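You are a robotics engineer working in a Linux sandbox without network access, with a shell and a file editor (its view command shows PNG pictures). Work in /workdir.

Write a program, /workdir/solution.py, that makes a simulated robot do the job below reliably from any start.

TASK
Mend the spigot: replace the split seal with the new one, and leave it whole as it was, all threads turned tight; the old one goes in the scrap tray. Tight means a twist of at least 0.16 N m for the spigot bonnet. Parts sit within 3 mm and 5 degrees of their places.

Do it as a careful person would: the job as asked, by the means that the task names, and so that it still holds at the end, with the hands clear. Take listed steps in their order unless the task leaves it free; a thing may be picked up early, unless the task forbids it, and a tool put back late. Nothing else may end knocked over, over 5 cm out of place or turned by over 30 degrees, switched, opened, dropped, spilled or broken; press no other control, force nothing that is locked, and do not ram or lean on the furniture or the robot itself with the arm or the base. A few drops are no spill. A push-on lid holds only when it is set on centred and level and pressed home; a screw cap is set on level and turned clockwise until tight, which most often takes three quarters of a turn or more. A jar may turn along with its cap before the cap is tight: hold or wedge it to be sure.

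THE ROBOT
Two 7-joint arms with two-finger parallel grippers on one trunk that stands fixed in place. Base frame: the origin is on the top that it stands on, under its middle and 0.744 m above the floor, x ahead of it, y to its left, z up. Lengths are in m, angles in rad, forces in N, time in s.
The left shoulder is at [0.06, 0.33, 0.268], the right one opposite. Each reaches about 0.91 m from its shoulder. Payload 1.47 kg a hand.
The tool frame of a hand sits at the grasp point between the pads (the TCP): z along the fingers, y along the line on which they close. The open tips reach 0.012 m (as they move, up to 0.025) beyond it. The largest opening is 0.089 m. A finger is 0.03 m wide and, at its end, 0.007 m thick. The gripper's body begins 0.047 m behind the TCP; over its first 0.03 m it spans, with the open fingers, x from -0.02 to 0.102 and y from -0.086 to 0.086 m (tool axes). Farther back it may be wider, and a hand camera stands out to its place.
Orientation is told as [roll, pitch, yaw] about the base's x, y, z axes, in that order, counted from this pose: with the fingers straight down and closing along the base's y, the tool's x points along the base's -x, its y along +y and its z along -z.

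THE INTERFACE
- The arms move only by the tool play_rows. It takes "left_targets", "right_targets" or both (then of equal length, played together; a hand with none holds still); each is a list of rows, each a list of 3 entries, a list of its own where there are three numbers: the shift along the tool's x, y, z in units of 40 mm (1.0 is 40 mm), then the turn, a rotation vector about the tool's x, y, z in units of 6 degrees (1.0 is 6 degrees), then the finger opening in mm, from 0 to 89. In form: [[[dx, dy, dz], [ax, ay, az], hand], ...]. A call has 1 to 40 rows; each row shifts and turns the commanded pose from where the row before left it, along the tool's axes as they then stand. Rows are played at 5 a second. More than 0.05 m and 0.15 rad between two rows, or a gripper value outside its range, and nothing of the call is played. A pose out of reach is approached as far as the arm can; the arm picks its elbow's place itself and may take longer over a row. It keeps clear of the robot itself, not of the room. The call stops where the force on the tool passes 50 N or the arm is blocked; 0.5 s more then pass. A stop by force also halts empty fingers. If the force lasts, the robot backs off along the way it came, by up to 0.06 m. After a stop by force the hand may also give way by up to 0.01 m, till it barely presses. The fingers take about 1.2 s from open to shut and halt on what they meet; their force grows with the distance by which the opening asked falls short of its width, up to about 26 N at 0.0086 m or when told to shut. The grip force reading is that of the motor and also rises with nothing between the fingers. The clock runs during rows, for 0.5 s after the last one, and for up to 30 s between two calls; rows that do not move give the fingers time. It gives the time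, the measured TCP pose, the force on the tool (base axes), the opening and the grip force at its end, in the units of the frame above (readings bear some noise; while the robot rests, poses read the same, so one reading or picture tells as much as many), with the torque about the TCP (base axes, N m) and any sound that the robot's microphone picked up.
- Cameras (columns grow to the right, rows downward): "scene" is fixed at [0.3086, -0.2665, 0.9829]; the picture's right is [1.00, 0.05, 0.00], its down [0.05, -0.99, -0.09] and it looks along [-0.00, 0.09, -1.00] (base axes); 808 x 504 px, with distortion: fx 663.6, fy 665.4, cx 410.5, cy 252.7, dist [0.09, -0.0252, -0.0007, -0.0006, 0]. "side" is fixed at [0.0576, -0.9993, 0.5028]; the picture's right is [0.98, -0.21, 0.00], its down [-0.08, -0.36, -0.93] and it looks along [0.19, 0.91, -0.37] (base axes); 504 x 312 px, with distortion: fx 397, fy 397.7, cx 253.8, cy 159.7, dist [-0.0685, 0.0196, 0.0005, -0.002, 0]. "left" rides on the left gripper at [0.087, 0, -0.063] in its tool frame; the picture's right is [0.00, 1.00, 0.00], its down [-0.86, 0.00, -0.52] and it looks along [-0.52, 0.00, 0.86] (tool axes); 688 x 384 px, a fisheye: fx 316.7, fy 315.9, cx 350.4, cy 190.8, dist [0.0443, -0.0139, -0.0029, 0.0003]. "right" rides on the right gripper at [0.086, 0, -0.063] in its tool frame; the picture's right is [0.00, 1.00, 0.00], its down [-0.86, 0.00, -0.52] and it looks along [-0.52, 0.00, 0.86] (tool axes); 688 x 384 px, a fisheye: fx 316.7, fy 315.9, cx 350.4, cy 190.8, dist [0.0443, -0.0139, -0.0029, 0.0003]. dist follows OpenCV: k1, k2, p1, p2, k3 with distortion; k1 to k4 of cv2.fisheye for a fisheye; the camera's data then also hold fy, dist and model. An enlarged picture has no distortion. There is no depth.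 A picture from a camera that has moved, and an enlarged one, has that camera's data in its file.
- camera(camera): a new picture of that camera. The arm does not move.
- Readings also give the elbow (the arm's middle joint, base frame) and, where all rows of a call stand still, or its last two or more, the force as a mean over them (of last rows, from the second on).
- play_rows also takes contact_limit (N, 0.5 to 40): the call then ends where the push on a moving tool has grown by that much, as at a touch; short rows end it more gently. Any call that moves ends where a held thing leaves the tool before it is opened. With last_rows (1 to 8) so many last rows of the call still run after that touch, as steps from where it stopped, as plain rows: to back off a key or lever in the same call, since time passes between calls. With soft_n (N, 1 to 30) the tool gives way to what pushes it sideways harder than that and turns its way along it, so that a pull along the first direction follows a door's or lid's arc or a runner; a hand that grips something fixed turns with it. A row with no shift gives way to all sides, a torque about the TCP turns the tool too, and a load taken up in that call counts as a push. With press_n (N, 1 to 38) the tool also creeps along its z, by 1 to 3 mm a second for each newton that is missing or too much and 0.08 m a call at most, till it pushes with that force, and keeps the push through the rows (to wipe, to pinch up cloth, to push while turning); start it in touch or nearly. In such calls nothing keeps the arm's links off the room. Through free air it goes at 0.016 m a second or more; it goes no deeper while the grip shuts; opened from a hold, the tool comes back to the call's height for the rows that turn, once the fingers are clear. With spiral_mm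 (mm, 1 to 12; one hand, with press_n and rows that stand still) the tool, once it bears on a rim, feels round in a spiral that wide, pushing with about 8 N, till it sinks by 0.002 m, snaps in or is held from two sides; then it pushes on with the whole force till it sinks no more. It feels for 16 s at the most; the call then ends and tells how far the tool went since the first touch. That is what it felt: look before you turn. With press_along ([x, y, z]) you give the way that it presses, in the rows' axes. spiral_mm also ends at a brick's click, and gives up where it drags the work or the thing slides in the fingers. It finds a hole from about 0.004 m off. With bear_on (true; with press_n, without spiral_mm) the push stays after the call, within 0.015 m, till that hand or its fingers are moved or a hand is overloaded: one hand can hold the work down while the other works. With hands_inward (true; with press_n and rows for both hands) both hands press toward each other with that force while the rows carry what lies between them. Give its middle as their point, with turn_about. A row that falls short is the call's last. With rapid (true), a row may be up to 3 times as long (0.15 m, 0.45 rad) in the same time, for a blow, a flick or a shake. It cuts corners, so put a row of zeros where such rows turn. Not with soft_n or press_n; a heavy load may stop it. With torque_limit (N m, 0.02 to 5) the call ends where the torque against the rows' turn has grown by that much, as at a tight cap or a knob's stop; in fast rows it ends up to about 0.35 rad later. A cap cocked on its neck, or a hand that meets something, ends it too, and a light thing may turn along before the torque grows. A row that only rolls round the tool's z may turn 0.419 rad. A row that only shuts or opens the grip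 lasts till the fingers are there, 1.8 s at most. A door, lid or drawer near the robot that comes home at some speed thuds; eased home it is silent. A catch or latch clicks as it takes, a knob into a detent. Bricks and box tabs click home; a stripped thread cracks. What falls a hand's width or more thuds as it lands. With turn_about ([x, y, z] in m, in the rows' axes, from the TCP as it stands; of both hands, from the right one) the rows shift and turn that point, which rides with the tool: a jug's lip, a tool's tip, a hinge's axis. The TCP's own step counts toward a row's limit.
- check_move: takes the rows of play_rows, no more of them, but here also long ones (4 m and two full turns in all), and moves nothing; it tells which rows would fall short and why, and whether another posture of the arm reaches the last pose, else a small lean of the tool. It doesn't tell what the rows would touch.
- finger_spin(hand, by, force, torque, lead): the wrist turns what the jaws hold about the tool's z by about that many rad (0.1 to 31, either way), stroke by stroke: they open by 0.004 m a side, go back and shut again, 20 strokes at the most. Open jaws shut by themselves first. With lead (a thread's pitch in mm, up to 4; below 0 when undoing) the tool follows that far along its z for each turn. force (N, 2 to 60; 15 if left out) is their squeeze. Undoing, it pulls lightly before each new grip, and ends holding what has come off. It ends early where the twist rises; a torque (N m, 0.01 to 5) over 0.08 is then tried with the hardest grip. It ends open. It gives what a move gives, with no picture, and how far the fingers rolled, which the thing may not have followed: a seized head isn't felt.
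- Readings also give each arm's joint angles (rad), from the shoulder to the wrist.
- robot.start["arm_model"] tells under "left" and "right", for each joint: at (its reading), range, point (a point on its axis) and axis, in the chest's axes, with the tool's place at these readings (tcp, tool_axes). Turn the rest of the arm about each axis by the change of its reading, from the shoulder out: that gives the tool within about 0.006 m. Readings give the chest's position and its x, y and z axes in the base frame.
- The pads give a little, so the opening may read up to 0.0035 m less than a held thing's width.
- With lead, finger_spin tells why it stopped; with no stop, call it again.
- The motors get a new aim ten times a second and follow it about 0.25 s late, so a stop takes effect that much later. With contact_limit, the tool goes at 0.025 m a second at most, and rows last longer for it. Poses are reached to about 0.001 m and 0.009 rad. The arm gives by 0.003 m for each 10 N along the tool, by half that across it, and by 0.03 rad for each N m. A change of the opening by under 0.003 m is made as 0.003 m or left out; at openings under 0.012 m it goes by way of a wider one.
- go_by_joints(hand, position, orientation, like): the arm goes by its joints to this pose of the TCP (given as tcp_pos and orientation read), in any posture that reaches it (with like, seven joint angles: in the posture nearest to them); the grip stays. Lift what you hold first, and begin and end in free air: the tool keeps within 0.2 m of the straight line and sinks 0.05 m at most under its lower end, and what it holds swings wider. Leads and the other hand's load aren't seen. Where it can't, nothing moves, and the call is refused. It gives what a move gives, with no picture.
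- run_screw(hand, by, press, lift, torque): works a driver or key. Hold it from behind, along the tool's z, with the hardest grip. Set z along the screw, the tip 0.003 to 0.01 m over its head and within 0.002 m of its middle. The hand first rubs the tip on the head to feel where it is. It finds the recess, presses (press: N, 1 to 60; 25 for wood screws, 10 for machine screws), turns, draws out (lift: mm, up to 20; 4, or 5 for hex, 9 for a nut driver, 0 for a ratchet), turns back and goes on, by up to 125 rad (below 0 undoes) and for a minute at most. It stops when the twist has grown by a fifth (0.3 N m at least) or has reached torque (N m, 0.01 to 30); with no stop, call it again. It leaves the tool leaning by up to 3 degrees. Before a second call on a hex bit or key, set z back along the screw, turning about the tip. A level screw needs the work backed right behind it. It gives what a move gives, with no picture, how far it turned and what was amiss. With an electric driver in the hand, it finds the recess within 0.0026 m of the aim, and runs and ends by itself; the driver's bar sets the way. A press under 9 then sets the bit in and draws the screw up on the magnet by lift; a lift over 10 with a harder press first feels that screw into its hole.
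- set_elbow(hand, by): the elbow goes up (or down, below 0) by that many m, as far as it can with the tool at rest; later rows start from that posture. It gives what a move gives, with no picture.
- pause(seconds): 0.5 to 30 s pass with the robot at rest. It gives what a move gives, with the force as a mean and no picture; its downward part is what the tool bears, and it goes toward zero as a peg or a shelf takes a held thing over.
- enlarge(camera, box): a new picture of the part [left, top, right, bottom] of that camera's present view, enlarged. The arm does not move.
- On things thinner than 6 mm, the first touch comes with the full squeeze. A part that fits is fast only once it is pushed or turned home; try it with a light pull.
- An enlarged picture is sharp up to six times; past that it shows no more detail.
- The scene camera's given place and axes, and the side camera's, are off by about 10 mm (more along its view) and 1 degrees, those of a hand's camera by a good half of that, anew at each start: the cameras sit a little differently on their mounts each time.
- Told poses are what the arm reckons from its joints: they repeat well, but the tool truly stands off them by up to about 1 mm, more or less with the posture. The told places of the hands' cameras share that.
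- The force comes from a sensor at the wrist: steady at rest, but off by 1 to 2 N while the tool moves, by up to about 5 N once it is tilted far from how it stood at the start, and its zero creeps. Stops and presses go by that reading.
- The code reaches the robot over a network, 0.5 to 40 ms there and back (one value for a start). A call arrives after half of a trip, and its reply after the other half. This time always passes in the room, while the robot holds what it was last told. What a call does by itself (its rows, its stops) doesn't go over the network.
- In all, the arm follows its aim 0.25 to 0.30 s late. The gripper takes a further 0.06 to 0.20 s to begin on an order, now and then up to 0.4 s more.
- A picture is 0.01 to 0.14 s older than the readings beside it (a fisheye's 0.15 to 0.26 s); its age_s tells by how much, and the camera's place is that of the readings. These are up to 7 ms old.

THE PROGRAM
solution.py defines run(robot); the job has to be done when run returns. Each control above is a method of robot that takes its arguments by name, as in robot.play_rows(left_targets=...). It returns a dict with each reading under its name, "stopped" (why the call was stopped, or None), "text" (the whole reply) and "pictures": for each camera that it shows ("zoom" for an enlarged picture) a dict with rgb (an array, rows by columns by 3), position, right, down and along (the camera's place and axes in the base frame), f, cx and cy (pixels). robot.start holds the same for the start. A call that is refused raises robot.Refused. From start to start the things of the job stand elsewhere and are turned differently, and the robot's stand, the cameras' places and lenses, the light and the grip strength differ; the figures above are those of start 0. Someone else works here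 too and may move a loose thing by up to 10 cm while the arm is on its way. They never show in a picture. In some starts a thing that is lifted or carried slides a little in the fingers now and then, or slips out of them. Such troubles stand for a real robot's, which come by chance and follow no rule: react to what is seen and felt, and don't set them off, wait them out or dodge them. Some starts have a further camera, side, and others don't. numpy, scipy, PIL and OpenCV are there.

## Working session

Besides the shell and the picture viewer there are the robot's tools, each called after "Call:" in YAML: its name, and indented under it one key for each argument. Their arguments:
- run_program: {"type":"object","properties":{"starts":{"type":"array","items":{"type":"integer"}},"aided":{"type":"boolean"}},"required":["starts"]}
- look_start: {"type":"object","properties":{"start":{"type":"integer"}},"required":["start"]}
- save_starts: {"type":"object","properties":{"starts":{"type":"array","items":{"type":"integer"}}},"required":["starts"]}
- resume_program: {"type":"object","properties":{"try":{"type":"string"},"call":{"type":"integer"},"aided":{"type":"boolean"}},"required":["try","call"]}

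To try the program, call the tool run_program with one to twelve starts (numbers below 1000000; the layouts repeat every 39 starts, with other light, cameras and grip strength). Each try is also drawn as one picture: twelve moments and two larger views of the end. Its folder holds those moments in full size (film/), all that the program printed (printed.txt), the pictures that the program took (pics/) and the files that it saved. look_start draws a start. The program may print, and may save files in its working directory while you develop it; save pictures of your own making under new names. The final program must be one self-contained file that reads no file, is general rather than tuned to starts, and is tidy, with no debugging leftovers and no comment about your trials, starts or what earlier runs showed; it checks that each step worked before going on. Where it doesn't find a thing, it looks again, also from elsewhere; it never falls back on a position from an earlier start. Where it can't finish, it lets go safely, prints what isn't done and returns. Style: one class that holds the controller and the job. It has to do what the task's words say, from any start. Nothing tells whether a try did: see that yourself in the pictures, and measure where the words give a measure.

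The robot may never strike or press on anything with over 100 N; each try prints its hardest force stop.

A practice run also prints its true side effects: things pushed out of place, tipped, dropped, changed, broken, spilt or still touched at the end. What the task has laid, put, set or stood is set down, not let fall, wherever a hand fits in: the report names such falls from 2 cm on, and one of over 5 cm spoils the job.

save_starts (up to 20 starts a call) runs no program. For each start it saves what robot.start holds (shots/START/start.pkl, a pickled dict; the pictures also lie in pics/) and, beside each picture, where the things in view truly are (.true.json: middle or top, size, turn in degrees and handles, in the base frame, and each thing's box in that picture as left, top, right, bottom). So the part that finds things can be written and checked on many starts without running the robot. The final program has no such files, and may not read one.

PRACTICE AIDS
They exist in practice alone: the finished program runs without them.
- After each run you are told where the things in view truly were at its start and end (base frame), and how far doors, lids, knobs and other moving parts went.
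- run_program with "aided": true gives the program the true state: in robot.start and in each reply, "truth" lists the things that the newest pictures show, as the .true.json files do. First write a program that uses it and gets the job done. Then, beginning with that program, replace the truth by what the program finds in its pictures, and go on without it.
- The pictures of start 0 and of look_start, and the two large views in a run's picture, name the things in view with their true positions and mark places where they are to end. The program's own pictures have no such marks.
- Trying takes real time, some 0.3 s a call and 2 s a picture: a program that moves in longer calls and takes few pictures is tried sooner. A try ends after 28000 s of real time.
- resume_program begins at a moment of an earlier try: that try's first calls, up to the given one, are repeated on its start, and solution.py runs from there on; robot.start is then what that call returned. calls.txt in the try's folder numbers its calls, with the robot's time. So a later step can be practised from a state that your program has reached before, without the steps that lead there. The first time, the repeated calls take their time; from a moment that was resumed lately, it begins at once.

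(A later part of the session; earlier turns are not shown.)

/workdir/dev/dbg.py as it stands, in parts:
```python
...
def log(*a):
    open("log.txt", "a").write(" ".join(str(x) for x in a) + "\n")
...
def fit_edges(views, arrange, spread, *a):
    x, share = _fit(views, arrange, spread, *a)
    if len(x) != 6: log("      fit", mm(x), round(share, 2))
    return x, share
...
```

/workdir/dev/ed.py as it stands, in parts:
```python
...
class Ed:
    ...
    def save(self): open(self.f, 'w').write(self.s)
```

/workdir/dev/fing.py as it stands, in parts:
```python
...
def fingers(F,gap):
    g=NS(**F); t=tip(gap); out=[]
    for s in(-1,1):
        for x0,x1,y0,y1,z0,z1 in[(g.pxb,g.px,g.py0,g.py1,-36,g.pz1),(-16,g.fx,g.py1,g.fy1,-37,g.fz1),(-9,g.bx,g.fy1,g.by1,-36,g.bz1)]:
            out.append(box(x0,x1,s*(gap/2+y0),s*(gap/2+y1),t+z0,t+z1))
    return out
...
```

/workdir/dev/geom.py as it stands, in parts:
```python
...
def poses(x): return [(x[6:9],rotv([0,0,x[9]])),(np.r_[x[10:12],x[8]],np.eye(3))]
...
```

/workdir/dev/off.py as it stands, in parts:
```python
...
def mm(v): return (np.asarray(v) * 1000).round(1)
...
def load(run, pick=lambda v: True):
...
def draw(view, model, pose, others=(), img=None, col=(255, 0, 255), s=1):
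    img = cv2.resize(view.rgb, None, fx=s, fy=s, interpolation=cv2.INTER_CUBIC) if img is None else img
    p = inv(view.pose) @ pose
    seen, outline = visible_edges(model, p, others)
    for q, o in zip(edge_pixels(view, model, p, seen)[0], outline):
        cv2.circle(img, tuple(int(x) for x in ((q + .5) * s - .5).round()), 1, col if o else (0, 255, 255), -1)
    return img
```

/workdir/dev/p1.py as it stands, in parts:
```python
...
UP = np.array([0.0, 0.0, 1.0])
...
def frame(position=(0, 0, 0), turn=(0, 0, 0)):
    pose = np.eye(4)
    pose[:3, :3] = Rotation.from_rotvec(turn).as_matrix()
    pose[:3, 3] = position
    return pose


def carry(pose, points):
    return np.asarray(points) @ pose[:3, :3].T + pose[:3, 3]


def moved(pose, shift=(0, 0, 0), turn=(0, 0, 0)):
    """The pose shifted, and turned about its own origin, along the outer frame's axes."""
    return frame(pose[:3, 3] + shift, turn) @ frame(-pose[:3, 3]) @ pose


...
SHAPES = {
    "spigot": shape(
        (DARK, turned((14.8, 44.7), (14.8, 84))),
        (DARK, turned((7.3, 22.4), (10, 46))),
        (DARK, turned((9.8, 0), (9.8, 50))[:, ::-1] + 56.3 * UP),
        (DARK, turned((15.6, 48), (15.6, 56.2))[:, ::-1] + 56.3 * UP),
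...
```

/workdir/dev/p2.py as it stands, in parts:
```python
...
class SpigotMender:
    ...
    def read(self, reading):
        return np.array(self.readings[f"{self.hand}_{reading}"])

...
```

Call:
run_program:
  starts: [1004,1005,1006,1007,1008,1009,1010,1011,1012,1013,1014,1015]

```text
start 1004: the program ran to its end; ended at 546 s after 378 calls; force stops 0; side effects: none; picture: runs/049_start1004/film.png
truly, at the start (base frame, m): new seal middle [0.119, -0.159, 0.019], turned -130.0 degrees; spigot bonnet middle [0.168, -0.202, 0.101], turned -101.0 degrees; scrap tray top [0.195, -0.049, 0.002], turned 113.0 degrees; portion ring middle [0.39, 0.05, 0.005], turned -101.0 degrees; pump plunger middle [0.475, 0.121, 0.05], turned -101.0 degrees; leaflet middle [0.526, -0.236, 0.13], turned -113.0 degrees; collar nut middle [0.376, 0.135, 0.009], turned -101.0 degrees; scrap tray middle [0.195, -0.049, 0.009], turned -67.0 degrees; pump head middle [0.274, 0.134, 0.013], turned -11.0 degrees; syrup server middle [0.41, 0.26, 0.048], turned -101.0 degrees; valve ball middle [0.283, 0.264, 0.011], turned -101.0 degrees; leaflet middle [0.694, 0.206, 0.13], turned -101.0 degrees; ball rest middle [0.287, 0.284, 0.002], turned -101.0 degrees; valve ball middle [0.291, 0.304, 0.011], turned -101.0 degrees
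truly, at the end (base frame, m): new seal middle [0.168, -0.203, 0.077], turned -123.0 degrees; spigot bonnet middle [0.168, -0.202, 0.101], turned -99.0 degrees; split seal middle [0.196, -0.05, 0.023], turned -111.0 degrees; scrap tray top [0.195, -0.05, 0.002], turned 113.0 degrees; scrap tray middle [0.195, -0.05, 0.009], turned -67.0 degrees; pump head middle [0.274, 0.134, 0.013], turned -11.0 degrees; portion ring middle [0.39, 0.05, 0.005], turned -101.0 degrees; collar nut middle [0.376, 0.135, 0.009], turned -101.0 degrees; pump plunger middle [0.475, 0.121, 0.05], turned -101.0 degrees; leaflet middle [0.526, -0.236, 0.13], turned -113.0 degrees; valve ball middle [0.283, 0.264, 0.011], turned -101.0 degrees
Trouble: the split seal slipped out of the fingers
The spigot is mended.

start 1005: the program ran to its end; ended at 343 s after 235 calls; force stops 0; side effects: none; picture: runs/049_start1005/film.png
truly, at the start (base frame, m): new seal middle [0.151, -0.266, 0.018], turned 109.0 degrees; spigot bonnet middle [0.243, -0.185, 0.1], turned -77.0 degrees; scrap tray top [0.291, -0.025, 0.001], turned 80.0 degrees; leaflet middle [0.536, -0.069, 0.13], turned -76.0 degrees; scrap tray middle [0.291, -0.025, 0.008], turned -100.0 degrees; portion ring middle [0.342, 0.136, 0.004], turned -77.0 degrees; pump head middle [0.201, 0.165, 0.012], turned 13.0 degrees; pump plunger middle [0.39, 0.235, 0.049], turned -77.0 degrees; collar nut middle [0.294, 0.207, 0.008], turned -77.0 degrees
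truly, at the end (base frame, m): new seal middle [0.243, -0.185, 0.076], turned 118.0 degrees; spigot bonnet middle [0.243, -0.185, 0.1], turned -76.0 degrees; split seal middle [0.292, -0.026, 0.022], turned -67.0 degrees; scrap tray top [0.291, -0.025, 0.001], turned 80.0 degrees; scrap tray middle [0.291, -0.025, 0.008], turned -100.0 degrees; leaflet middle [0.536, -0.069, 0.13], turned -76.0 degrees; portion ring middle [0.342, 0.136, 0.004], turned -77.0 degrees; pump head middle [0.201, 0.165, 0.012], turned 13.0 degrees; collar nut middle [0.294, 0.207, 0.008], turned -77.0 degrees; pump plunger middle [0.39, 0.235, 0.049], turned -77.0 degrees; syrup server middle [0.274, 0.336, 0.047], turned -77.0 degrees; valve ball middle [0.157, 0.288, 0.01], turned -77.0 degrees
The spigot is mended.

start 1006: the program ran to its end; ended at 425 s after 292 calls; force stops 0; side effects: none; picture: runs/049_start1006/film.png
truly, at the start (base frame, m): new seal middle [0.315, -0.287, 0.014], turned -106.0 degrees; spigot bonnet middle [0.23, -0.175, 0.096], turned -83.0 degrees; scrap tray top [0.18, -0.054, -0.003], turned 123.0 degrees; leaflet middle [0.449, -0.143, 0.125], turned -81.0 degrees; portion ring middle [0.361, 0.135, 0.0], turned -83.0 degrees; scrap tray middle [0.18, -0.054, 0.004], turned -57.0 degrees; pump plunger middle [0.419, 0.228, 0.045], turned -83.0 degrees; collar nut middle [0.321, 0.21, 0.004], turned -83.0 degrees; pump head middle [0.224, 0.177, 0.008], turned 7.0 degrees
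truly, at the end (base frame, m): new seal middle [0.23, -0.175, 0.072], turned -86.0 degrees; spigot bonnet middle [0.23, -0.175, 0.096], turned -82.0 degrees; split seal middle [0.181, -0.053, 0.018], turned -82.0 degrees; scrap tray top [0.18, -0.054, -0.003], turned 123.0 degrees; scrap tray middle [0.18, -0.054, 0.004], turned -57.0 degrees; leaflet middle [0.449, -0.143, 0.125], turned -81.0 degrees; pump head middle [0.224, 0.177, 0.008], turned 7.0 degrees; portion ring middle [0.361, 0.135, 0.0], turned -83.0 degrees; collar nut middle [0.321, 0.21, 0.004], turned -83.0 degrees
Trouble: the new seal is no longer where it was
Trouble: the hand touched something on its way down
The spigot is mended.

start 1007: the program ran to its end; ended at 397 s after 269 calls; force stops 0; side effects: none; picture: runs/049_start1007/film.png
truly, at the start (base frame, m): new seal middle [0.184, -0.377, 0.015], turned -120.0 degrees; spigot bonnet middle [0.188, -0.207, 0.096], turned -97.0 degrees; scrap tray top [0.265, -0.064, -0.003], turned 80.0 degrees; leaflet middle [0.465, -0.198, 0.126], turned -97.0 degrees; scrap tray middle [0.265, -0.064, 0.004], turned -100.0 degrees; portion ring middle [0.39, 0.061, 0.0], turned -97.0 degrees; pump plunger middle [0.469, 0.138, 0.045], turned -97.0 degrees; pump head middle [0.268, 0.136, 0.008], turned -7.0 degrees; collar nut middle [0.37, 0.144, 0.005], turned -97.0 degrees
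truly, at the end (base frame, m): spigot bonnet middle [0.188, -0.207, 0.096], turned -94.0 degrees; split seal middle [0.267, -0.065, 0.019], turned -92.0 degrees; scrap tray top [0.265, -0.065, -0.003], turned 80.0 degrees; scrap tray middle [0.265, -0.065, 0.004], turned -100.0 degrees; leaflet middle [0.465, -0.198, 0.126], turned -97.0 degrees; portion ring middle [0.39, 0.061, 0.0], turned -97.0 degrees; pump head middle [0.268, 0.136, 0.008], turned -7.0 degrees; collar nut middle [0.37, 0.144, 0.005], turned -97.0 degrees; pump plunger middle [0.469, 0.138, 0.045], turned -97.0 degrees; valve ball middle [0.268, 0.267, 0.006], turned -97.0 degrees; syrup server middle [0.394, 0.272, 0.043], turned -97.0 degrees
The spigot is mended.

start 1008: the program ran to its end; ended at 387 s after 254 calls; force stops 0; side effects: none; picture: runs/049_start1008/film.png
truly, at the start (base frame, m): new seal middle [0.138, -0.648, 0.021], turned 42.0 degrees; spigot bonnet middle [0.192, -0.506, 0.103], turned -93.0 degrees; scrap tray top [0.226, -0.323, 0.004], turned 59.0 degrees; syrup server middle [0.369, -0.015, 0.05], turned -93.0 degrees; valve ball middle [0.243, -0.028, 0.013], turned -93.0 degrees; valve ball middle [0.245, 0.012, 0.013], turned -93.0 degrees; pump cylinder middle [0.456, 0.111, 0.051], turned -93.0 degrees; pump plunger middle [0.452, -0.144, 0.052], turned -93.0 degrees; pump head middle [0.251, -0.158, 0.015], turned -3.0 degrees; collar nut middle [0.352, -0.144, 0.011], turned -93.0 degrees; ball rest middle [0.244, -0.008, 0.004], turned -93.0 degrees; server lid middle [0.318, 0.153, 0.015], turned -93.0 degrees
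truly, at the end (base frame, m): new seal middle [0.192, -0.506, 0.079], turned 64.0 degrees; spigot bonnet middle [0.192, -0.506, 0.103], turned -92.0 degrees; split seal middle [0.227, -0.323, 0.025], turned -28.0 degrees; scrap tray top [0.226, -0.323, 0.004], turned 59.0 degrees; scrap tray middle [0.226, -0.323, 0.011], turned -121.0 degrees; portion ring middle [0.377, -0.225, 0.007], turned -93.0 degrees; pump head middle [0.251, -0.158, 0.015], turned -3.0 degrees; collar nut middle [0.352, -0.144, 0.011], turned -93.0 degrees; pump plunger middle [0.452, -0.144, 0.052], turned -93.0 degrees; leaflet middle [0.493, -0.519, 0.133], turned -94.0 degrees; letter tile middle [0.331, 0.354, 0.007], turned -88.0 degrees; pump spring middle [0.45, 0.186, 0.022], turned -93.0 degrees; letter tile middle [0.259, 0.358, 0.007], turned -91.0 degrees; valve ball middle [0.243, -0.028, 0.013], turned -93.0 degrees; pump cylinder middle [0.456, 0.111, 0.051], turned -93.0 degrees; syrup server middle [0.369, -0.015, 0.05], turned -93.0 degrees
The spigot is mended.

start 1009: the program ran to its end; ended at 433 s after 294 calls; force stops 0; side effects: none; picture: runs/049_start1009/film.png
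truly, at the start (base frame, m): new seal middle [0.259, -0.342, 0.012], turned 163.0 degrees; spigot bonnet middle [0.216, -0.221, 0.094], turned -96.0 degrees; scrap tray top [0.148, -0.12, -0.006], turned 120.0 degrees; portion ring middle [0.417, 0.048, -0.003], turned -96.0 degrees; pump plunger middle [0.496, 0.125, 0.042], turned -96.0 degrees; leaflet middle [0.562, -0.214, 0.123], turned -88.0 degrees; collar nut middle [0.396, 0.131, 0.002], turned -96.0 degrees; pump head middle [0.295, 0.123, 0.005], turned -6.0 degrees
truly, at the end (base frame, m): new seal middle [0.216, -0.221, 0.07], turned 170.0 degrees; spigot bonnet middle [0.216, -0.221, 0.094], turned -96.0 degrees; split seal middle [0.148, -0.121, 0.016], turned -130.0 degrees; scrap tray top [0.148, -0.12, -0.006], turned 120.0 degrees; scrap tray middle [0.148, -0.12, 0.001], turned -60.0 degrees; pump head middle [0.295, 0.123, 0.005], turned -6.0 degrees; portion ring middle [0.417, 0.048, -0.003], turned -96.0 degrees
Trouble: the bonnet slipped out of the fingers
The spigot is mended.

start 1010: the program ran to its end; ended at 543 s after 347 calls; force stops 0; side effects: none; picture: runs/049_start1010/film.png
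truly, at the start (base frame, m): new seal middle [0.241, -0.322, 0.014], turned -128.0 degrees; spigot bonnet middle [0.267, -0.224, 0.095], turned -84.0 degrees; scrap tray top [0.149, -0.117, -0.004], turned 84.0 degrees; leaflet middle [0.515, -0.202, 0.125], turned -84.0 degrees; portion ring middle [0.408, 0.081, -0.001], turned -84.0 degrees; pump plunger middle [0.469, 0.173, 0.044], turned -84.0 degrees; collar nut middle [0.37, 0.158, 0.004], turned -84.0 degrees; pump head middle [0.272, 0.129, 0.007], turned 6.0 degrees; syrup server middle [0.367, 0.288, 0.042], turned -84.0 degrees
truly, at the end (base frame, m): new seal middle [0.267, -0.225, 0.072], turned -121.0 degrees; spigot bonnet middle [0.267, -0.224, 0.095], turned -83.0 degrees; split seal middle [0.15, -0.117, 0.018], turned -100.0 degrees; scrap tray top [0.149, -0.117, -0.004], turned 84.0 degrees; scrap tray middle [0.149, -0.117, 0.003], turned -96.0 degrees; pump head middle [0.272, 0.129, 0.007], turned 6.0 degrees; leaflet middle [0.515, -0.202, 0.125], turned -84.0 degrees; portion ring middle [0.408, 0.081, -0.001], turned -84.0 degrees
Trouble: the lever does not point as it did before
The spigot is mended.

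start 1011: the program ran to its end; ended at 356 s after 246 calls; force stops 0; side effects: none; picture: runs/049_start1011/film.png
truly, at the start (base frame, m): new seal middle [0.19, -0.291, 0.013], turned -70.0 degrees; spigot bonnet middle [0.241, -0.147, 0.095], turned -81.0 degrees; scrap tray top [0.146, 0.009, -0.005], turned 123.0 degrees; leaflet middle [0.539, -0.081, 0.124], turned -75.0 degrees; portion ring middle [0.365, 0.165, -0.002], turned -81.0 degrees
truly, at the end (base frame, m): new seal middle [0.241, -0.147, 0.071], turned -64.0 degrees; spigot bonnet middle [0.241, -0.147, 0.095], turned -79.0 degrees; split seal middle [0.145, 0.008, 0.017], turned -85.0 degrees; scrap tray top [0.146, 0.008, -0.005], turned 123.0 degrees; scrap tray middle [0.146, 0.008, 0.002], turned -57.0 degrees; pump head middle [0.227, 0.205, 0.006], turned 9.0 degrees; portion ring middle [0.365, 0.165, -0.002], turned -81.0 degrees; collar nut middle [0.323, 0.24, 0.003], turned -81.0 degrees; valve ball middle [0.193, 0.331, 0.004], turned -81.0 degrees
The spigot is mended.

start 1012: the program ran to its end; ended at 338 s after 231 calls; force stops 0; side effects: none; picture: runs/049_start1012/film.png
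truly, at the start (base frame, m): new seal middle [0.599, -0.56, 0.019], turned -124.0 degrees; spigot bonnet middle [0.469, -0.581, 0.101], turned -56.0 degrees; scrap tray top [0.352, -0.634, 0.002], turned -173.0 degrees; syrup server middle [0.314, -0.082, 0.048], turned -56.0 degrees; pump cylinder middle [0.308, 0.071, 0.049], turned -56.0 degrees; scrap tray middle [0.352, -0.634, 0.009], turned 7.0 degrees; pump plunger middle [0.459, -0.135, 0.05], turned -56.0 degrees; leaflet middle [0.554, 0.079, 0.13], turned -56.0 degrees; pump spring middle [0.258, 0.127, 0.02], turned -56.0 degrees; server lid middle [0.172, 0.021, 0.013], turned -56.0 degrees; valve ball middle [0.199, -0.135, 0.011], turned -56.0 degrees; valve ball middle [0.222, -0.168, 0.011], turned -56.0 degrees; collar nut middle [0.378, -0.195, 0.009], turned -56.0 degrees; ball rest middle [0.21, -0.152, 0.002], turned -56.0 degrees
truly, at the end (base frame, m): new seal middle [0.469, -0.58, 0.077], turned -132.0 degrees; spigot bonnet middle [0.469, -0.581, 0.101], turned -56.0 degrees; split seal middle [0.351, -0.634, 0.023], turned -76.0 degrees; scrap tray top [0.352, -0.635, 0.002], turned -173.0 degrees; scrap tray middle [0.352, -0.635, 0.009], turned 7.0 degrees; leaflet middle [0.554, 0.079, 0.13], turned -56.0 degrees; pump cylinder middle [0.308, 0.071, 0.049], turned -56.0 degrees; pump spring middle [0.258, 0.127, 0.02], turned -56.0 degrees
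The spigot is mended.

start 1013: the program ran to its end; ended at 401 s after 270 calls; force stops 0; side effects: none; picture: runs/049_start1013/film.png
truly, at the start (base frame, m): new seal middle [0.35, -0.234, 0.017], turned 49.0 degrees; spigot bonnet middle [0.184, -0.22, 0.099], turned -101.0 degrees; scrap tray top [0.315, -0.063, 0.0], turned 82.0 degrees; portion ring middle [0.405, 0.034, 0.003], turned -101.0 degrees; scrap tray middle [0.315, -0.063, 0.007], turned -98.0 degrees; pump plunger middle [0.489, 0.104, 0.048], turned -101.0 degrees; leaflet middle [0.515, -0.26, 0.128], turned -90.0 degrees; collar nut middle [0.39, 0.118, 0.007], turned -101.0 degrees; pump head middle [0.288, 0.117, 0.011], turned -11.0 degrees; syrup server middle [0.424, 0.244, 0.046], turned -101.0 degrees; valve ball middle [0.297, 0.247, 0.009], turned -101.0 degrees
truly, at the end (base frame, m): new seal middle [0.184, -0.22, 0.075], turned 27.0 degrees; spigot bonnet middle [0.184, -0.22, 0.099], turned -99.0 degrees; split seal middle [0.317, -0.064, 0.021], turned -87.0 degrees; scrap tray top [0.316, -0.063, 0.0], turned 82.0 degrees; scrap tray middle [0.316, -0.063, 0.007], turned -98.0 degrees; portion ring middle [0.405, 0.034, 0.003], turned -101.0 degrees; pump head middle [0.288, 0.117, 0.011], turned -11.0 degrees; collar nut middle [0.39, 0.118, 0.007], turned -101.0 degrees; leaflet middle [0.515, -0.26, 0.128], turned -90.0 degrees; pump plunger middle [0.489, 0.104, 0.048], turned -101.0 degrees; syrup server middle [0.424, 0.244, 0.046], turned -101.0 degrees; valve ball middle [0.297, 0.247, 0.009], turned -101.0 degrees; ball rest middle [0.301, 0.267, 0.0], turned -101.0 degrees
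The spigot is mended.

start 1014: the program ran to its end; ended at 344 s after 243 calls; force stops 0; side effects: none; picture: runs/049_start1014/film.png
truly, at the start (base frame, m): new seal middle [0.325, -0.323, 0.021], turned 71.0 degrees; spigot bonnet middle [0.26, -0.196, 0.103], turned -81.0 degrees; scrap tray top [0.201, -0.321, 0.004], turned -156.0 degrees; leaflet middle [0.498, -0.128, 0.132], turned -63.0 degrees; portion ring middle [0.38, 0.118, 0.007], turned -81.0 degrees; pump head middle [0.242, 0.157, 0.015], turned 9.0 degrees
truly, at the end (base frame, m): new seal middle [0.26, -0.196, 0.079], turned 71.0 degrees; spigot bonnet middle [0.26, -0.196, 0.103], turned -80.0 degrees; split seal middle [0.198, -0.324, 0.025], turned -88.0 degrees; scrap tray top [0.201, -0.321, 0.004], turned -156.0 degrees; scrap tray middle [0.201, -0.321, 0.011], turned 24.0 degrees; leaflet middle [0.498, -0.128, 0.132], turned -63.0 degrees
Trouble: the bonnet is no longer where it was
The spigot is mended.

start 1015: the program ran to its end; ended at 334 s after 230 calls; force stops 0; side effects: none; picture: runs/049_start1015/film.png
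truly, at the start (base frame, m): new seal middle [0.574, -0.661, 0.013], turned 75.0 degrees; spigot bonnet middle [0.456, -0.573, 0.095], turned -60.0 degrees; scrap tray top [0.334, -0.513, -0.005], turned 130.0 degrees; syrup server middle [0.335, -0.065, 0.041], turned -60.0 degrees; pump cylinder middle [0.34, 0.087, 0.042], turned -60.0 degrees; scrap tray middle [0.334, -0.513, 0.002], turned -50.0 degrees; pump plunger middle [0.476, -0.128, 0.043], turned -60.0 degrees; valve ball middle [0.217, -0.111, 0.004], turned -60.0 degrees; valve ball middle [0.237, -0.145, 0.004], turned -60.0 degrees; ball rest middle [0.227, -0.128, -0.005], turned -60.0 degrees; server lid middle [0.201, 0.047, 0.007], turned -60.0 degrees; collar nut middle [0.392, -0.183, 0.003], turned -60.0 degrees; pump spring middle [0.293, 0.147, 0.013], turned -60.0 degrees; leaflet middle [0.585, 0.079, 0.124], turned -60.0 degrees; pump head middle [0.315, -0.25, 0.006], turned 30.0 degrees
truly, at the end (base frame, m): new seal middle [0.456, -0.573, 0.071], turned 75.0 degrees; spigot bonnet middle [0.456, -0.573, 0.095], turned -60.0 degrees; split seal middle [0.334, -0.514, 0.017], turned -64.0 degrees; scrap tray top [0.334, -0.513, -0.005], turned 130.0 degrees; scrap tray middle [0.334, -0.513, 0.002], turned -50.0 degrees; pump head middle [0.315, -0.25, 0.006], turned 30.0 degrees; leaflet middle [0.678, -0.427, 0.124], turned -69.0 degrees; portion ring middle [0.458, -0.237, -0.002], turned -60.0 degrees; pump spring middle [0.293, 0.147, 0.013], turned -60.0 degrees; pump cylinder middle [0.34, 0.087, 0.042], turned -60.0 degrees; collar nut middle [0.392, -0.183, 0.003], turned -60.0 degrees
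The spigot is mended.
```

```bash
cd /workdir && dev/sum.sh runs/049* | cut -c10-380; grep -B16 -A14 -m1 "way down" runs/049_start1006/log.txt | cut -c1-175
```

```text
1004 | S left False | sw-0.2:2.5 | p-4.7 | p0.1 | !! pull_seal the split seal slipped out of the fingers | p6.3 | e58.0 | p-0.0 | hold 4.3 | e78.3 | sw-2.5:-1.6 | sw-2.5:-1.6 | dz -0.2 dyaw 1.9 fit 0.95 | min n0.88 t0.7 b0.86 checks 3
1005 | S left False | sw-2.4:2.5 | p0.4 | p-0.1 | e72.2/L0.26 | p0.0 | e78.2 | sw-2.5:2.4 | sw-2.5:2.4 | dz -0.6 dyaw 0.2 fit 0.88 | min n0.91 t0.7 b0.93 checks 0
1006 | S left False | sw-2.5:2.4 | p-0.4 | p-0.1 | !! pick_up the new seal is no longer where it was | !! pick_up the hand touched something on its way down | e75.5 | p-0.0 | e78.5 | sw-2.4:2.5 | sw-2.4:2.5 | dz 0.3 dyaw 1.0 fit 0.95 | min n0.0 t0.74 b0.94 checks 0
1007 | S left False | sw-0.4:2.4 | p0.1 | p-0.1 | e77.9/L0.27 | p-0.3 | e78.5 | sw-0.5:2.5 | sw-0.5:2.5 | dz 0.2 dyaw 2.9 fit 0.94 | min n0.87 t0.88 b0.94 checks 1
1008 | S right True | sw-2.1:2.1 | p0.1 | p0.0 | e76.1 | p-0.2 | e78.4 | sw-2.1:2.1 | sw-2.1:2.1 | dz -0.0 dyaw 4.0 fit 0.93 | sw-2.1:2.1 | dz 0.1 dyaw 1.3 fit 0.93 | min n0.91 t0.74 b0.94 checks 0
1009 | S left False | sw-2.4:2.5 | p-0.0 | p0.0 | e77.5 | p-0.5 | !! pick_up the bonnet slipped out of the fingers | hold 4.8 | e78.9 | sw-2.5:2.5 | sw-2.4:2.5 | dz 0.5 dyaw 0.4 fit 0.91 | min n0.39 t0.79 b0.93 checks 0
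1010 | S left False | sw-2.4:2.5 | p-0.4 | p0.3 | e75.3 | p-0.1 | hold 6.4 | e77.6 | sw-2.5:2.4 | sw-2.5:2.4 | dz 0.4 dyaw -39.1 fit 0.91 | !! screw_on_bonnet the lever does not point as it did before | sw-2.5:2.5 | hold 2.9 | e78.9 | sw-2.5:2.4 | sw-2.5:2.4 | dz -0.0 dyaw 1.5 fit 0.95 | min n0.26 t0.86 b0.87 checks 0
1011 | S left False | sw-2.5:2.4 | p-0.0 | p-0.2 | e58.0/L0.13 | p-0.1 | hold 2.0 | e79.1 | sw-2.5:2.5 | sw-2.5:2.5 | dz -0.1 dyaw 2.2 fit 0.92 | min n0.81 t0.81 b0.93 checks 0
1012 | S right False | sw-2.5:2.5 | p0.2 | p0.3 | e76.5 | p0.2 | hold 1.6 | e78.8 | sw-2.5:2.4 | sw-2.5:2.5 | dz -0.1 dyaw 0.2 fit 0.91 | min n0.87 t0.8 b0.94 checks 0
1013 | S left False | sw-0.4:2.5 | p-0.1 | p-0.1 | e77.1 | p-0.4 | e80.2 | sw-2.5:-1.8 | sw-0.4:2.5 | dz 0.5 dyaw 2.0 fit 0.91 | min n0.3 t0.88 b0.97 checks 3
1014 | S left False | sw-2.5:2.4 | p0.1 | p-0.1 | e77.0/L0.13 | p0.3 | !! pick_up the bonnet is no longer where it was | e78.4 | sw-2.5:2.5 | sw-2.5:2.5 | dz -0.2 dyaw 1.3 fit 0.91 | min n0.36 t0.69 b0.0 checks 0
1015 | S right False | sw-2.5:2.4 | p-0.0 | p0.1 | e77.4 | p0.1 | hold 3.7 | e79.6 | sw-2.5:2.5 | sw-2.5:2.4 | dz 0.3 dyaw 0.0 fit 0.93 | min n0.89 t0.73 b0.95 checks 0
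set_down
   #139 t=197.7 n=17 {'contact_limit': 6} xy=[  97.6 -126.8] h=47.0 sw=-0.86 ln=0.01 F=[0.4, 0.0, -0.4] Tz=0.0 gap=20.5 gf=27.7 
   #140 t=201.1 n=21 {'contact_limit': 3} xy=[  97.9 -127.4] h=28.4 sw=-0.86 ln=0.01 F=[0.5, 0.2, 0.2] Tz=0.01 gap=20.5 gf=27.9 STOP15 
   #141 t=202.7 n=3  xy=[  97.9 -127.4] h=28.3 sw=-0.86 ln=0.01 F=[0.6, -0.1, -0.2] Tz=0.01 gap=37.3 gf=0.0 
   #143 t=205.6 n=12  xy=[  98.3 -126.6] h=175.2 sw=-0.87 ln=0.00 F=[0.5, 0.0, -0.2] Tz=0.0 gap=37.3 gf=0.0 
locate new seal
   #145 t=207.1 n=4  xy=[  85.4 -139.6] h=200.4 sw=-1.05 ln=0.00 F=[0.3, 0.0, -0.5] Tz=-0.01 gap=37.3 gf=0.1 
   #146 sight new seal r=0.3 [0.9] [  85.9 -139.6    1.8] tilt 86  0.0s
   #147 sight new seal r=0.04 [0.95] [  86.  -138.8    1.8] tilt 86  0.0s
choose_arm new seal spigot spigot
   -> choose_arm 0.0
pick_up new seal
   #148 t=208.7 n=3  xy=[  85.4 -139.6] h=200.4 sw=-1.05 ln=0.00 F=[0.2, -0.1, -0.6] Tz=-0.01 gap=32.1 gf=0.0 
   #150 t=211.4 n=11  xy=[ 107.2 -116.8] h=70.4 sw=-0.89 ln=0.87 F=[0.7, -0.6, -0.6] Tz=-0.1 gap=32.1 gf=0.1 
   #151 sight new seal r=0.04 [0.94] [  87.1 -139.4    1.8] tilt 86  0.0s
   #152 t=213.8 n=10 {'contact_limit': 6} xy=[ 108.7 -118.1] h=36.2 sw=-0.89 ln=0.87 F=[0.7, -0.5, 0.6] Tz=-0.1 gap=32.1 gf=0.1 STOP9 
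!! pick_up the hand touched something on its way down
!! seat_new_seal the hand touched something on its way down
   #154 t=216.8 n=12  xy=[ 109.4 -117. ] h=175.2 sw=-0.89 ln=0.87 F=[0.4, -0.4, -1.3] Tz=-0.06 gap=32.1 gf=0.1 
seat_new_seal
locate new seal
   #156 t=219.6 n=11  xy=[  87.2 -139.3] h=200.4 sw=-1.05 ln=0.00 F=[0.5, -0.1, -0.6] Tz=0.0 gap=32.1 gf=0.1 
   #157 sight new seal r=0.3 [0.88] [  86.1 -139.9    1.8] tilt 86  0.0s
   #158 sight new seal r=0.04 [0.95] [  86.  -139.     1.8] tilt 86  0.0s
choose_arm new seal spigot spigot
   -> choose_arm 0.0
pick_up new seal
   #160 t=222.5 n=10  xy=[ 107.1 -117.1] h=71.5 sw=-0.89 ln=0.70 F=[0.5, -0.2, -0.5] Tz=-0.04 gap=32.1 gf=0.1 
   #161 sight new seal r=0.04 [1.0] [  86.6 -139.2    1.8] tilt 86  0.0s
   #162 t=225.1 n=10 {'contact_limit': 6} xy=[ 107.2 -118.5] h=31.5 sw=-0.89 ln=0.70 F=[0.6, -0.1, -0.4] Tz=-0.05 gap=32.1 gf=0.1 
   #163 t=226.8 n=3  xy=[ 107.2 -118.5] h=31.6 sw=-0.89 ln=0.70 F=[0.6, 0.3, -0.2] Tz=-0.03 gap=20.5 gf=28.2 
```

```bash
cd /workdir && for r in 049_start1004 048_start239 049_start1005 049_start1013; do grep -E "^      fit|SPIGOT" runs/$r/log.txt | cut -c1-150; done; cat tmp/t5.py | head -30; grep -h "^      fit \[[^]]\{10,22\}\]" runs/04[6-9]*/log.txt | awk '{print $NF}' | sort -n | xargs
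```

```text
      fit [ 0.5 -1.3  1.1] 0.46
      fit [  0.6   1.8  -3.7 -10.7  -4.1   3.4  -3.   -4.4   2.5  65.2  -4.7] 0.7
   SPIGOT [ 168.2 -203.1    2.5]  mount [  0.1   7.6 -15.3] left False
      fit [ 0.1 -1.  -0.8] 0.49
      fit [-0.3  2.5 -2.7  7.2  2.2 -0.7 -2.8  0.8  2.3 29.6  0.7] 0.7
   SPIGOT [ 206.3 -263.1    2.3]  mount [ 4.2  9.5 -3.4] right True
      fit [ 0.4 -0.3  0.9] 0.35
      fit [ -0.8   0.5   0.2   1.5   7.7   9.4  -0.2   2.6  -3.4 -26.3   3.5] 0.74
   SPIGOT [ 244.2 -185.2   -3.4]  mount [  0.4   2.3 -11.2] left False
      fit [ 0.4 -0.3  0.2] 0.48
      fit [  1.    0.4  -0.6   2.1 -11.2  -8.6  -1.2   2.4  -4.1 -53.2  -0.1] 0.8
   SPIGOT [ 183.2 -220.1   -4.1]  mount [-3.8  2.2 -5.3] left False
exec(open('/workdir/dev/off.py').read())
ims=[]; W=int(os.environ.get('W',300)); C=1500//W
for spec in sys.argv[1:]:
    run, n, name = spec.split(':'); n=int(n); name={'n':'new seal','s':'split seal','b':'bonnet','t':'tray'}[name]
    for m, view, v in load('runs/'+run.replace('_','_start'), lambda v: v['n']==n):
        t = v['truth'].get(TN.get(name,name))
        _, centre, radius, *exp = [a for a in v['asks'] if a[0]==name][0]
        exp = exp[0] if exp else [m.poses[name]] if name in m.poses and not m.on_spigot(name) else []
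        f = m.sightings(name, view, centre, radius, exp); print(spec, [(round(a,2), mm(p[:3,3])) for a,p in f[:1]], t and (t['centre'], t['tilt']))
        pose = f[0][1] if f else frame(t['centre'])
        mid = carry(pose, 0.02*UP) if 'TRUE' not in os.environ else np.array(t['centre'])
        size = (0.2 if name=='tray' else 0.07 if "seal" in name else 0.13)*view.focal[0]/norm(mid-view.pose[:3,3]); s = W/size
        c = (project(view, carry(inv(view.pose), mid))*s).astype(int)
        img = draw(view, SHAPES[name], pose, m.in_front(view,name), s=s)
        img = np.pad(img, ((500,500),(500,500),(0,0)))[c[1]+500-W//2:c[1]+500+W//2, c[0]+500-W//2:c[0]+500+W//2].copy()
        cv2.putText(img, f"{spec} {f[0][0] if f else 0:.2f}", (4,14), 0, 0.5, (255,0,0)); ims.append(img)
while len(ims)%C and len(ims)>C: ims.append(0*ims[0])
Image.fromarray(np.vstack([np.hstack(ims[i:i+C]) for i in range(0,len(ims),C)])).save('tmp/m.png')
0.35 0.41 0.44 0.44 0.46 0.47 0.47 0.47 0.48 0.49 0.49 0.5 0.51 0.52 0.53 0.53 0.54 0.55 0.55 0.55 0.55 0.57 0.58 0.59 0.59 0.6 0.6 0.61 0.65 0.65 0.69
```

```bash
cd /workdir && cat > tmp/t33.py <<'E'
exec(open('/workdir/dev/off.py').read())
def cal(run):
    L=list(load(run,lambda v:v['n']<40))
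    Z=[(m,view,v) for m,view,v in L if not v['pic'].get('model')][1:4]
    m=Z[0][0]; views=[z[1] for z in Z]; spigot,bonnet=m.poses['spigot'],m.poses['bonnet']
    def place(x): return moved(spigot, x[6:9], x[9] * UP), moved(bonnet, x[6:9], (x[9] + x[10]) * UP)
    def arrange(x, view, w=1):
        to_camera = inv(view.pose @ frame(x[:3], x[3:6]))
        things = [*zip([SHAPES["spigot"], SHAPES["bonnet"]], place(x)), view.fingers]
        return [(model, to_camera @ pose, k) for (model, pose),k in zip(things,(1,1,w))]
    true=pickle.load(open(run+'/dbg.pkl','rb'))['poses']['spigot'][:3,3]
    return views,arrange,place,true
SP=[0.003] * 3 + [0.01] * 3 + [0.01, 0.01, 0.01, 0.1, 0.05]; RE=(0.008, 0.006, 0.004, 0.003, 0.002, 0.001, 0.0007, 0.0007)
if __name__=='__main__':
    rows=[]
    for run in sys.argv[1:]:
        views,arrange,place,true=cal(run)
        x,share=fit_edges(views,arrange,SP,RE); print(mm(x),share,mm(place(x)[0][:3,3]-true))
        ims=[]
        for view in views:
            img=view.rgb.copy(); P=arrange(x,view)
            for model,pose,_ in P: draw(view,model,view.pose@pose,[p[:2] for p in P if p[0] is not model],img)
            ims.append(cv2.resize(img,(500,500)))
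        rows.append(np.hstack(ims))
    Image.fromarray(np.vstack(rows)).save('tmp/m.png')
E
python tmp/t33.py runs/049_start1004 runs/048_start239
```

```text
[  0.6   1.8  -3.7 -10.7  -4.1   3.4  -3.   -4.4   2.5  65.2  -4.7] 0.7036382903567644 [ 0.  -0.5  4.7]
[-0.3  2.5 -2.7  7.2  2.2 -0.7 -2.8  0.8  2.3 29.6  0.7] 0.7024678484532499 [0.6 0.1 2.9]
```

View /workdir/tmp/m.png

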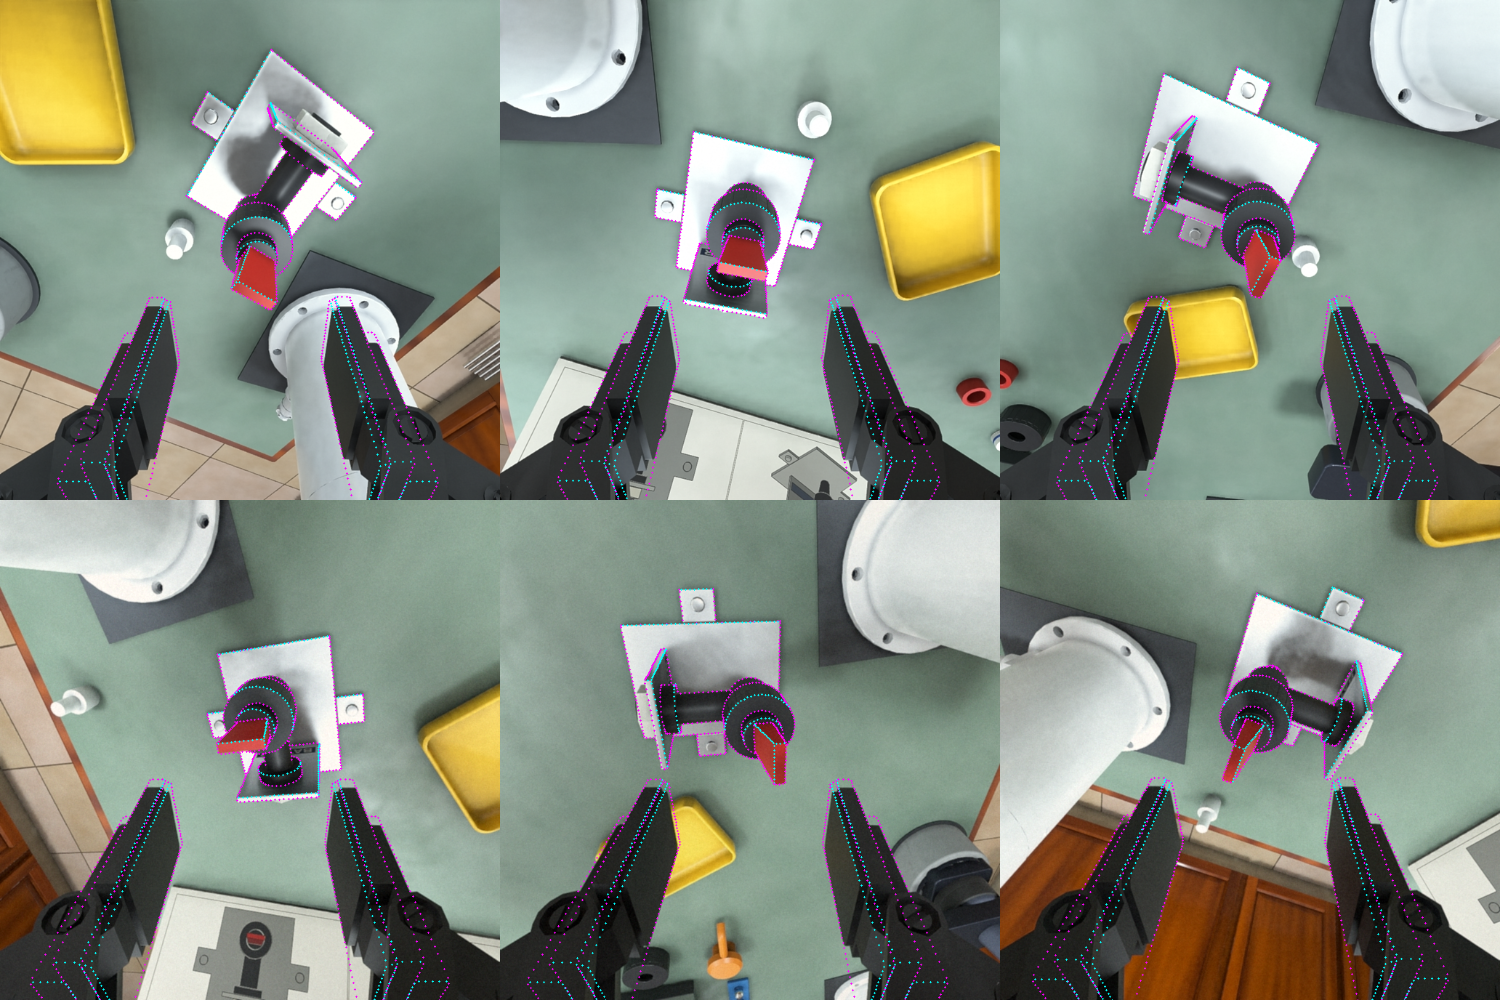

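```bash
cd /workdir && cat > tmp/t34.py <<'E'
__name__='x'
exec(open('/workdir/tmp/t33.py').read())
__name__='__main__'
from multiprocessing import Pool
def one(run):
    try:
        if open(run+'/log.txt').read().count('SPIGOT')!=1: return None
        views,arr,place,true=cal(run)
    except Exception as e: return None
    if len(views)<3: return None
    tips=carry(inv(views[0].pose)@views[0].fingers[1],0.02*UP)
    def conv(x):
        M=frame(tips+x[:3],x[3:6])@frame(-tips); return np.r_[M[:3,3],x[3:]]
    out=[]
    x,s=fit_edges(views,arr,SP,RE); out.append((x,s))
    x0,s=fit_edges(views,lambda x,v:arr(conv(x),v,0),[0.0003]*3+SP[3:],RE[:5]+(0.001,)); out.append((x0,s))
    x,s=fit_edges(views,lambda x,v:arr(conv(x0+x),v,1),SP,(0.0015,0.001,0.0007,0.0007)); out.append((x0+x,s))
    return run,[(*mm(place(x)[0][:3,3]-true),round(s,2)) for x,s in out]
R=sorted(glob.glob('runs/04[5-9]_*')+glob.glob('runs/039*')+glob.glob('runs/02[6-9]*'))
with Pool(2) as p: res=[r for r in p.map(one,R) if r]
A=np.array([r[1] for r in res]); print(len(A))
for k in range(3): print('rms',np.sqrt((A[:,k,:3]**2).mean(0)).round(2),'mean z',A[:,k,2].mean().round(2),'max',abs(A[:,k,:3]).max(0),'share min',A[:,k,3].min())
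for r,a in res:
    if abs(np.array(a)[:,:3]).max()>2: print(r[5:],a)
E
time OMP_NUM_THREADS=1 python tmp/t34.py
```

```text
61
rms [0.25 0.26 0.81] mean z 0.08 max [0.6 0.7 4.7] share min 0.66
rms [0.26 0.28 0.6 ] mean z -0.05 max [0.6 0.7 2.5] share min 0.76
rms [0.24 0.26 0.34] mean z -0.1 max [0.6 0.7 1.2] share min 0.66
039_start47 [(0.0, 0.0, -0.0, 0.7), (-0.3, 0.0, -2.5, 0.82), (0.0, 0.0, 0.0, 0.71)]
048_start239 [(0.6, 0.1, 2.9, 0.7), (0.1, -0.2, 0.3, 0.92), (0.1, -0.2, 0.1, 0.76)]
049_start1004 [(0.0, -0.5, 4.7, 0.7), (0.1, -0.5, -0.5, 0.93), (0.0, -0.5, 0.2, 0.77)]
real	0m43.682s
user	1m20.036s
sys	0m3.435s
```

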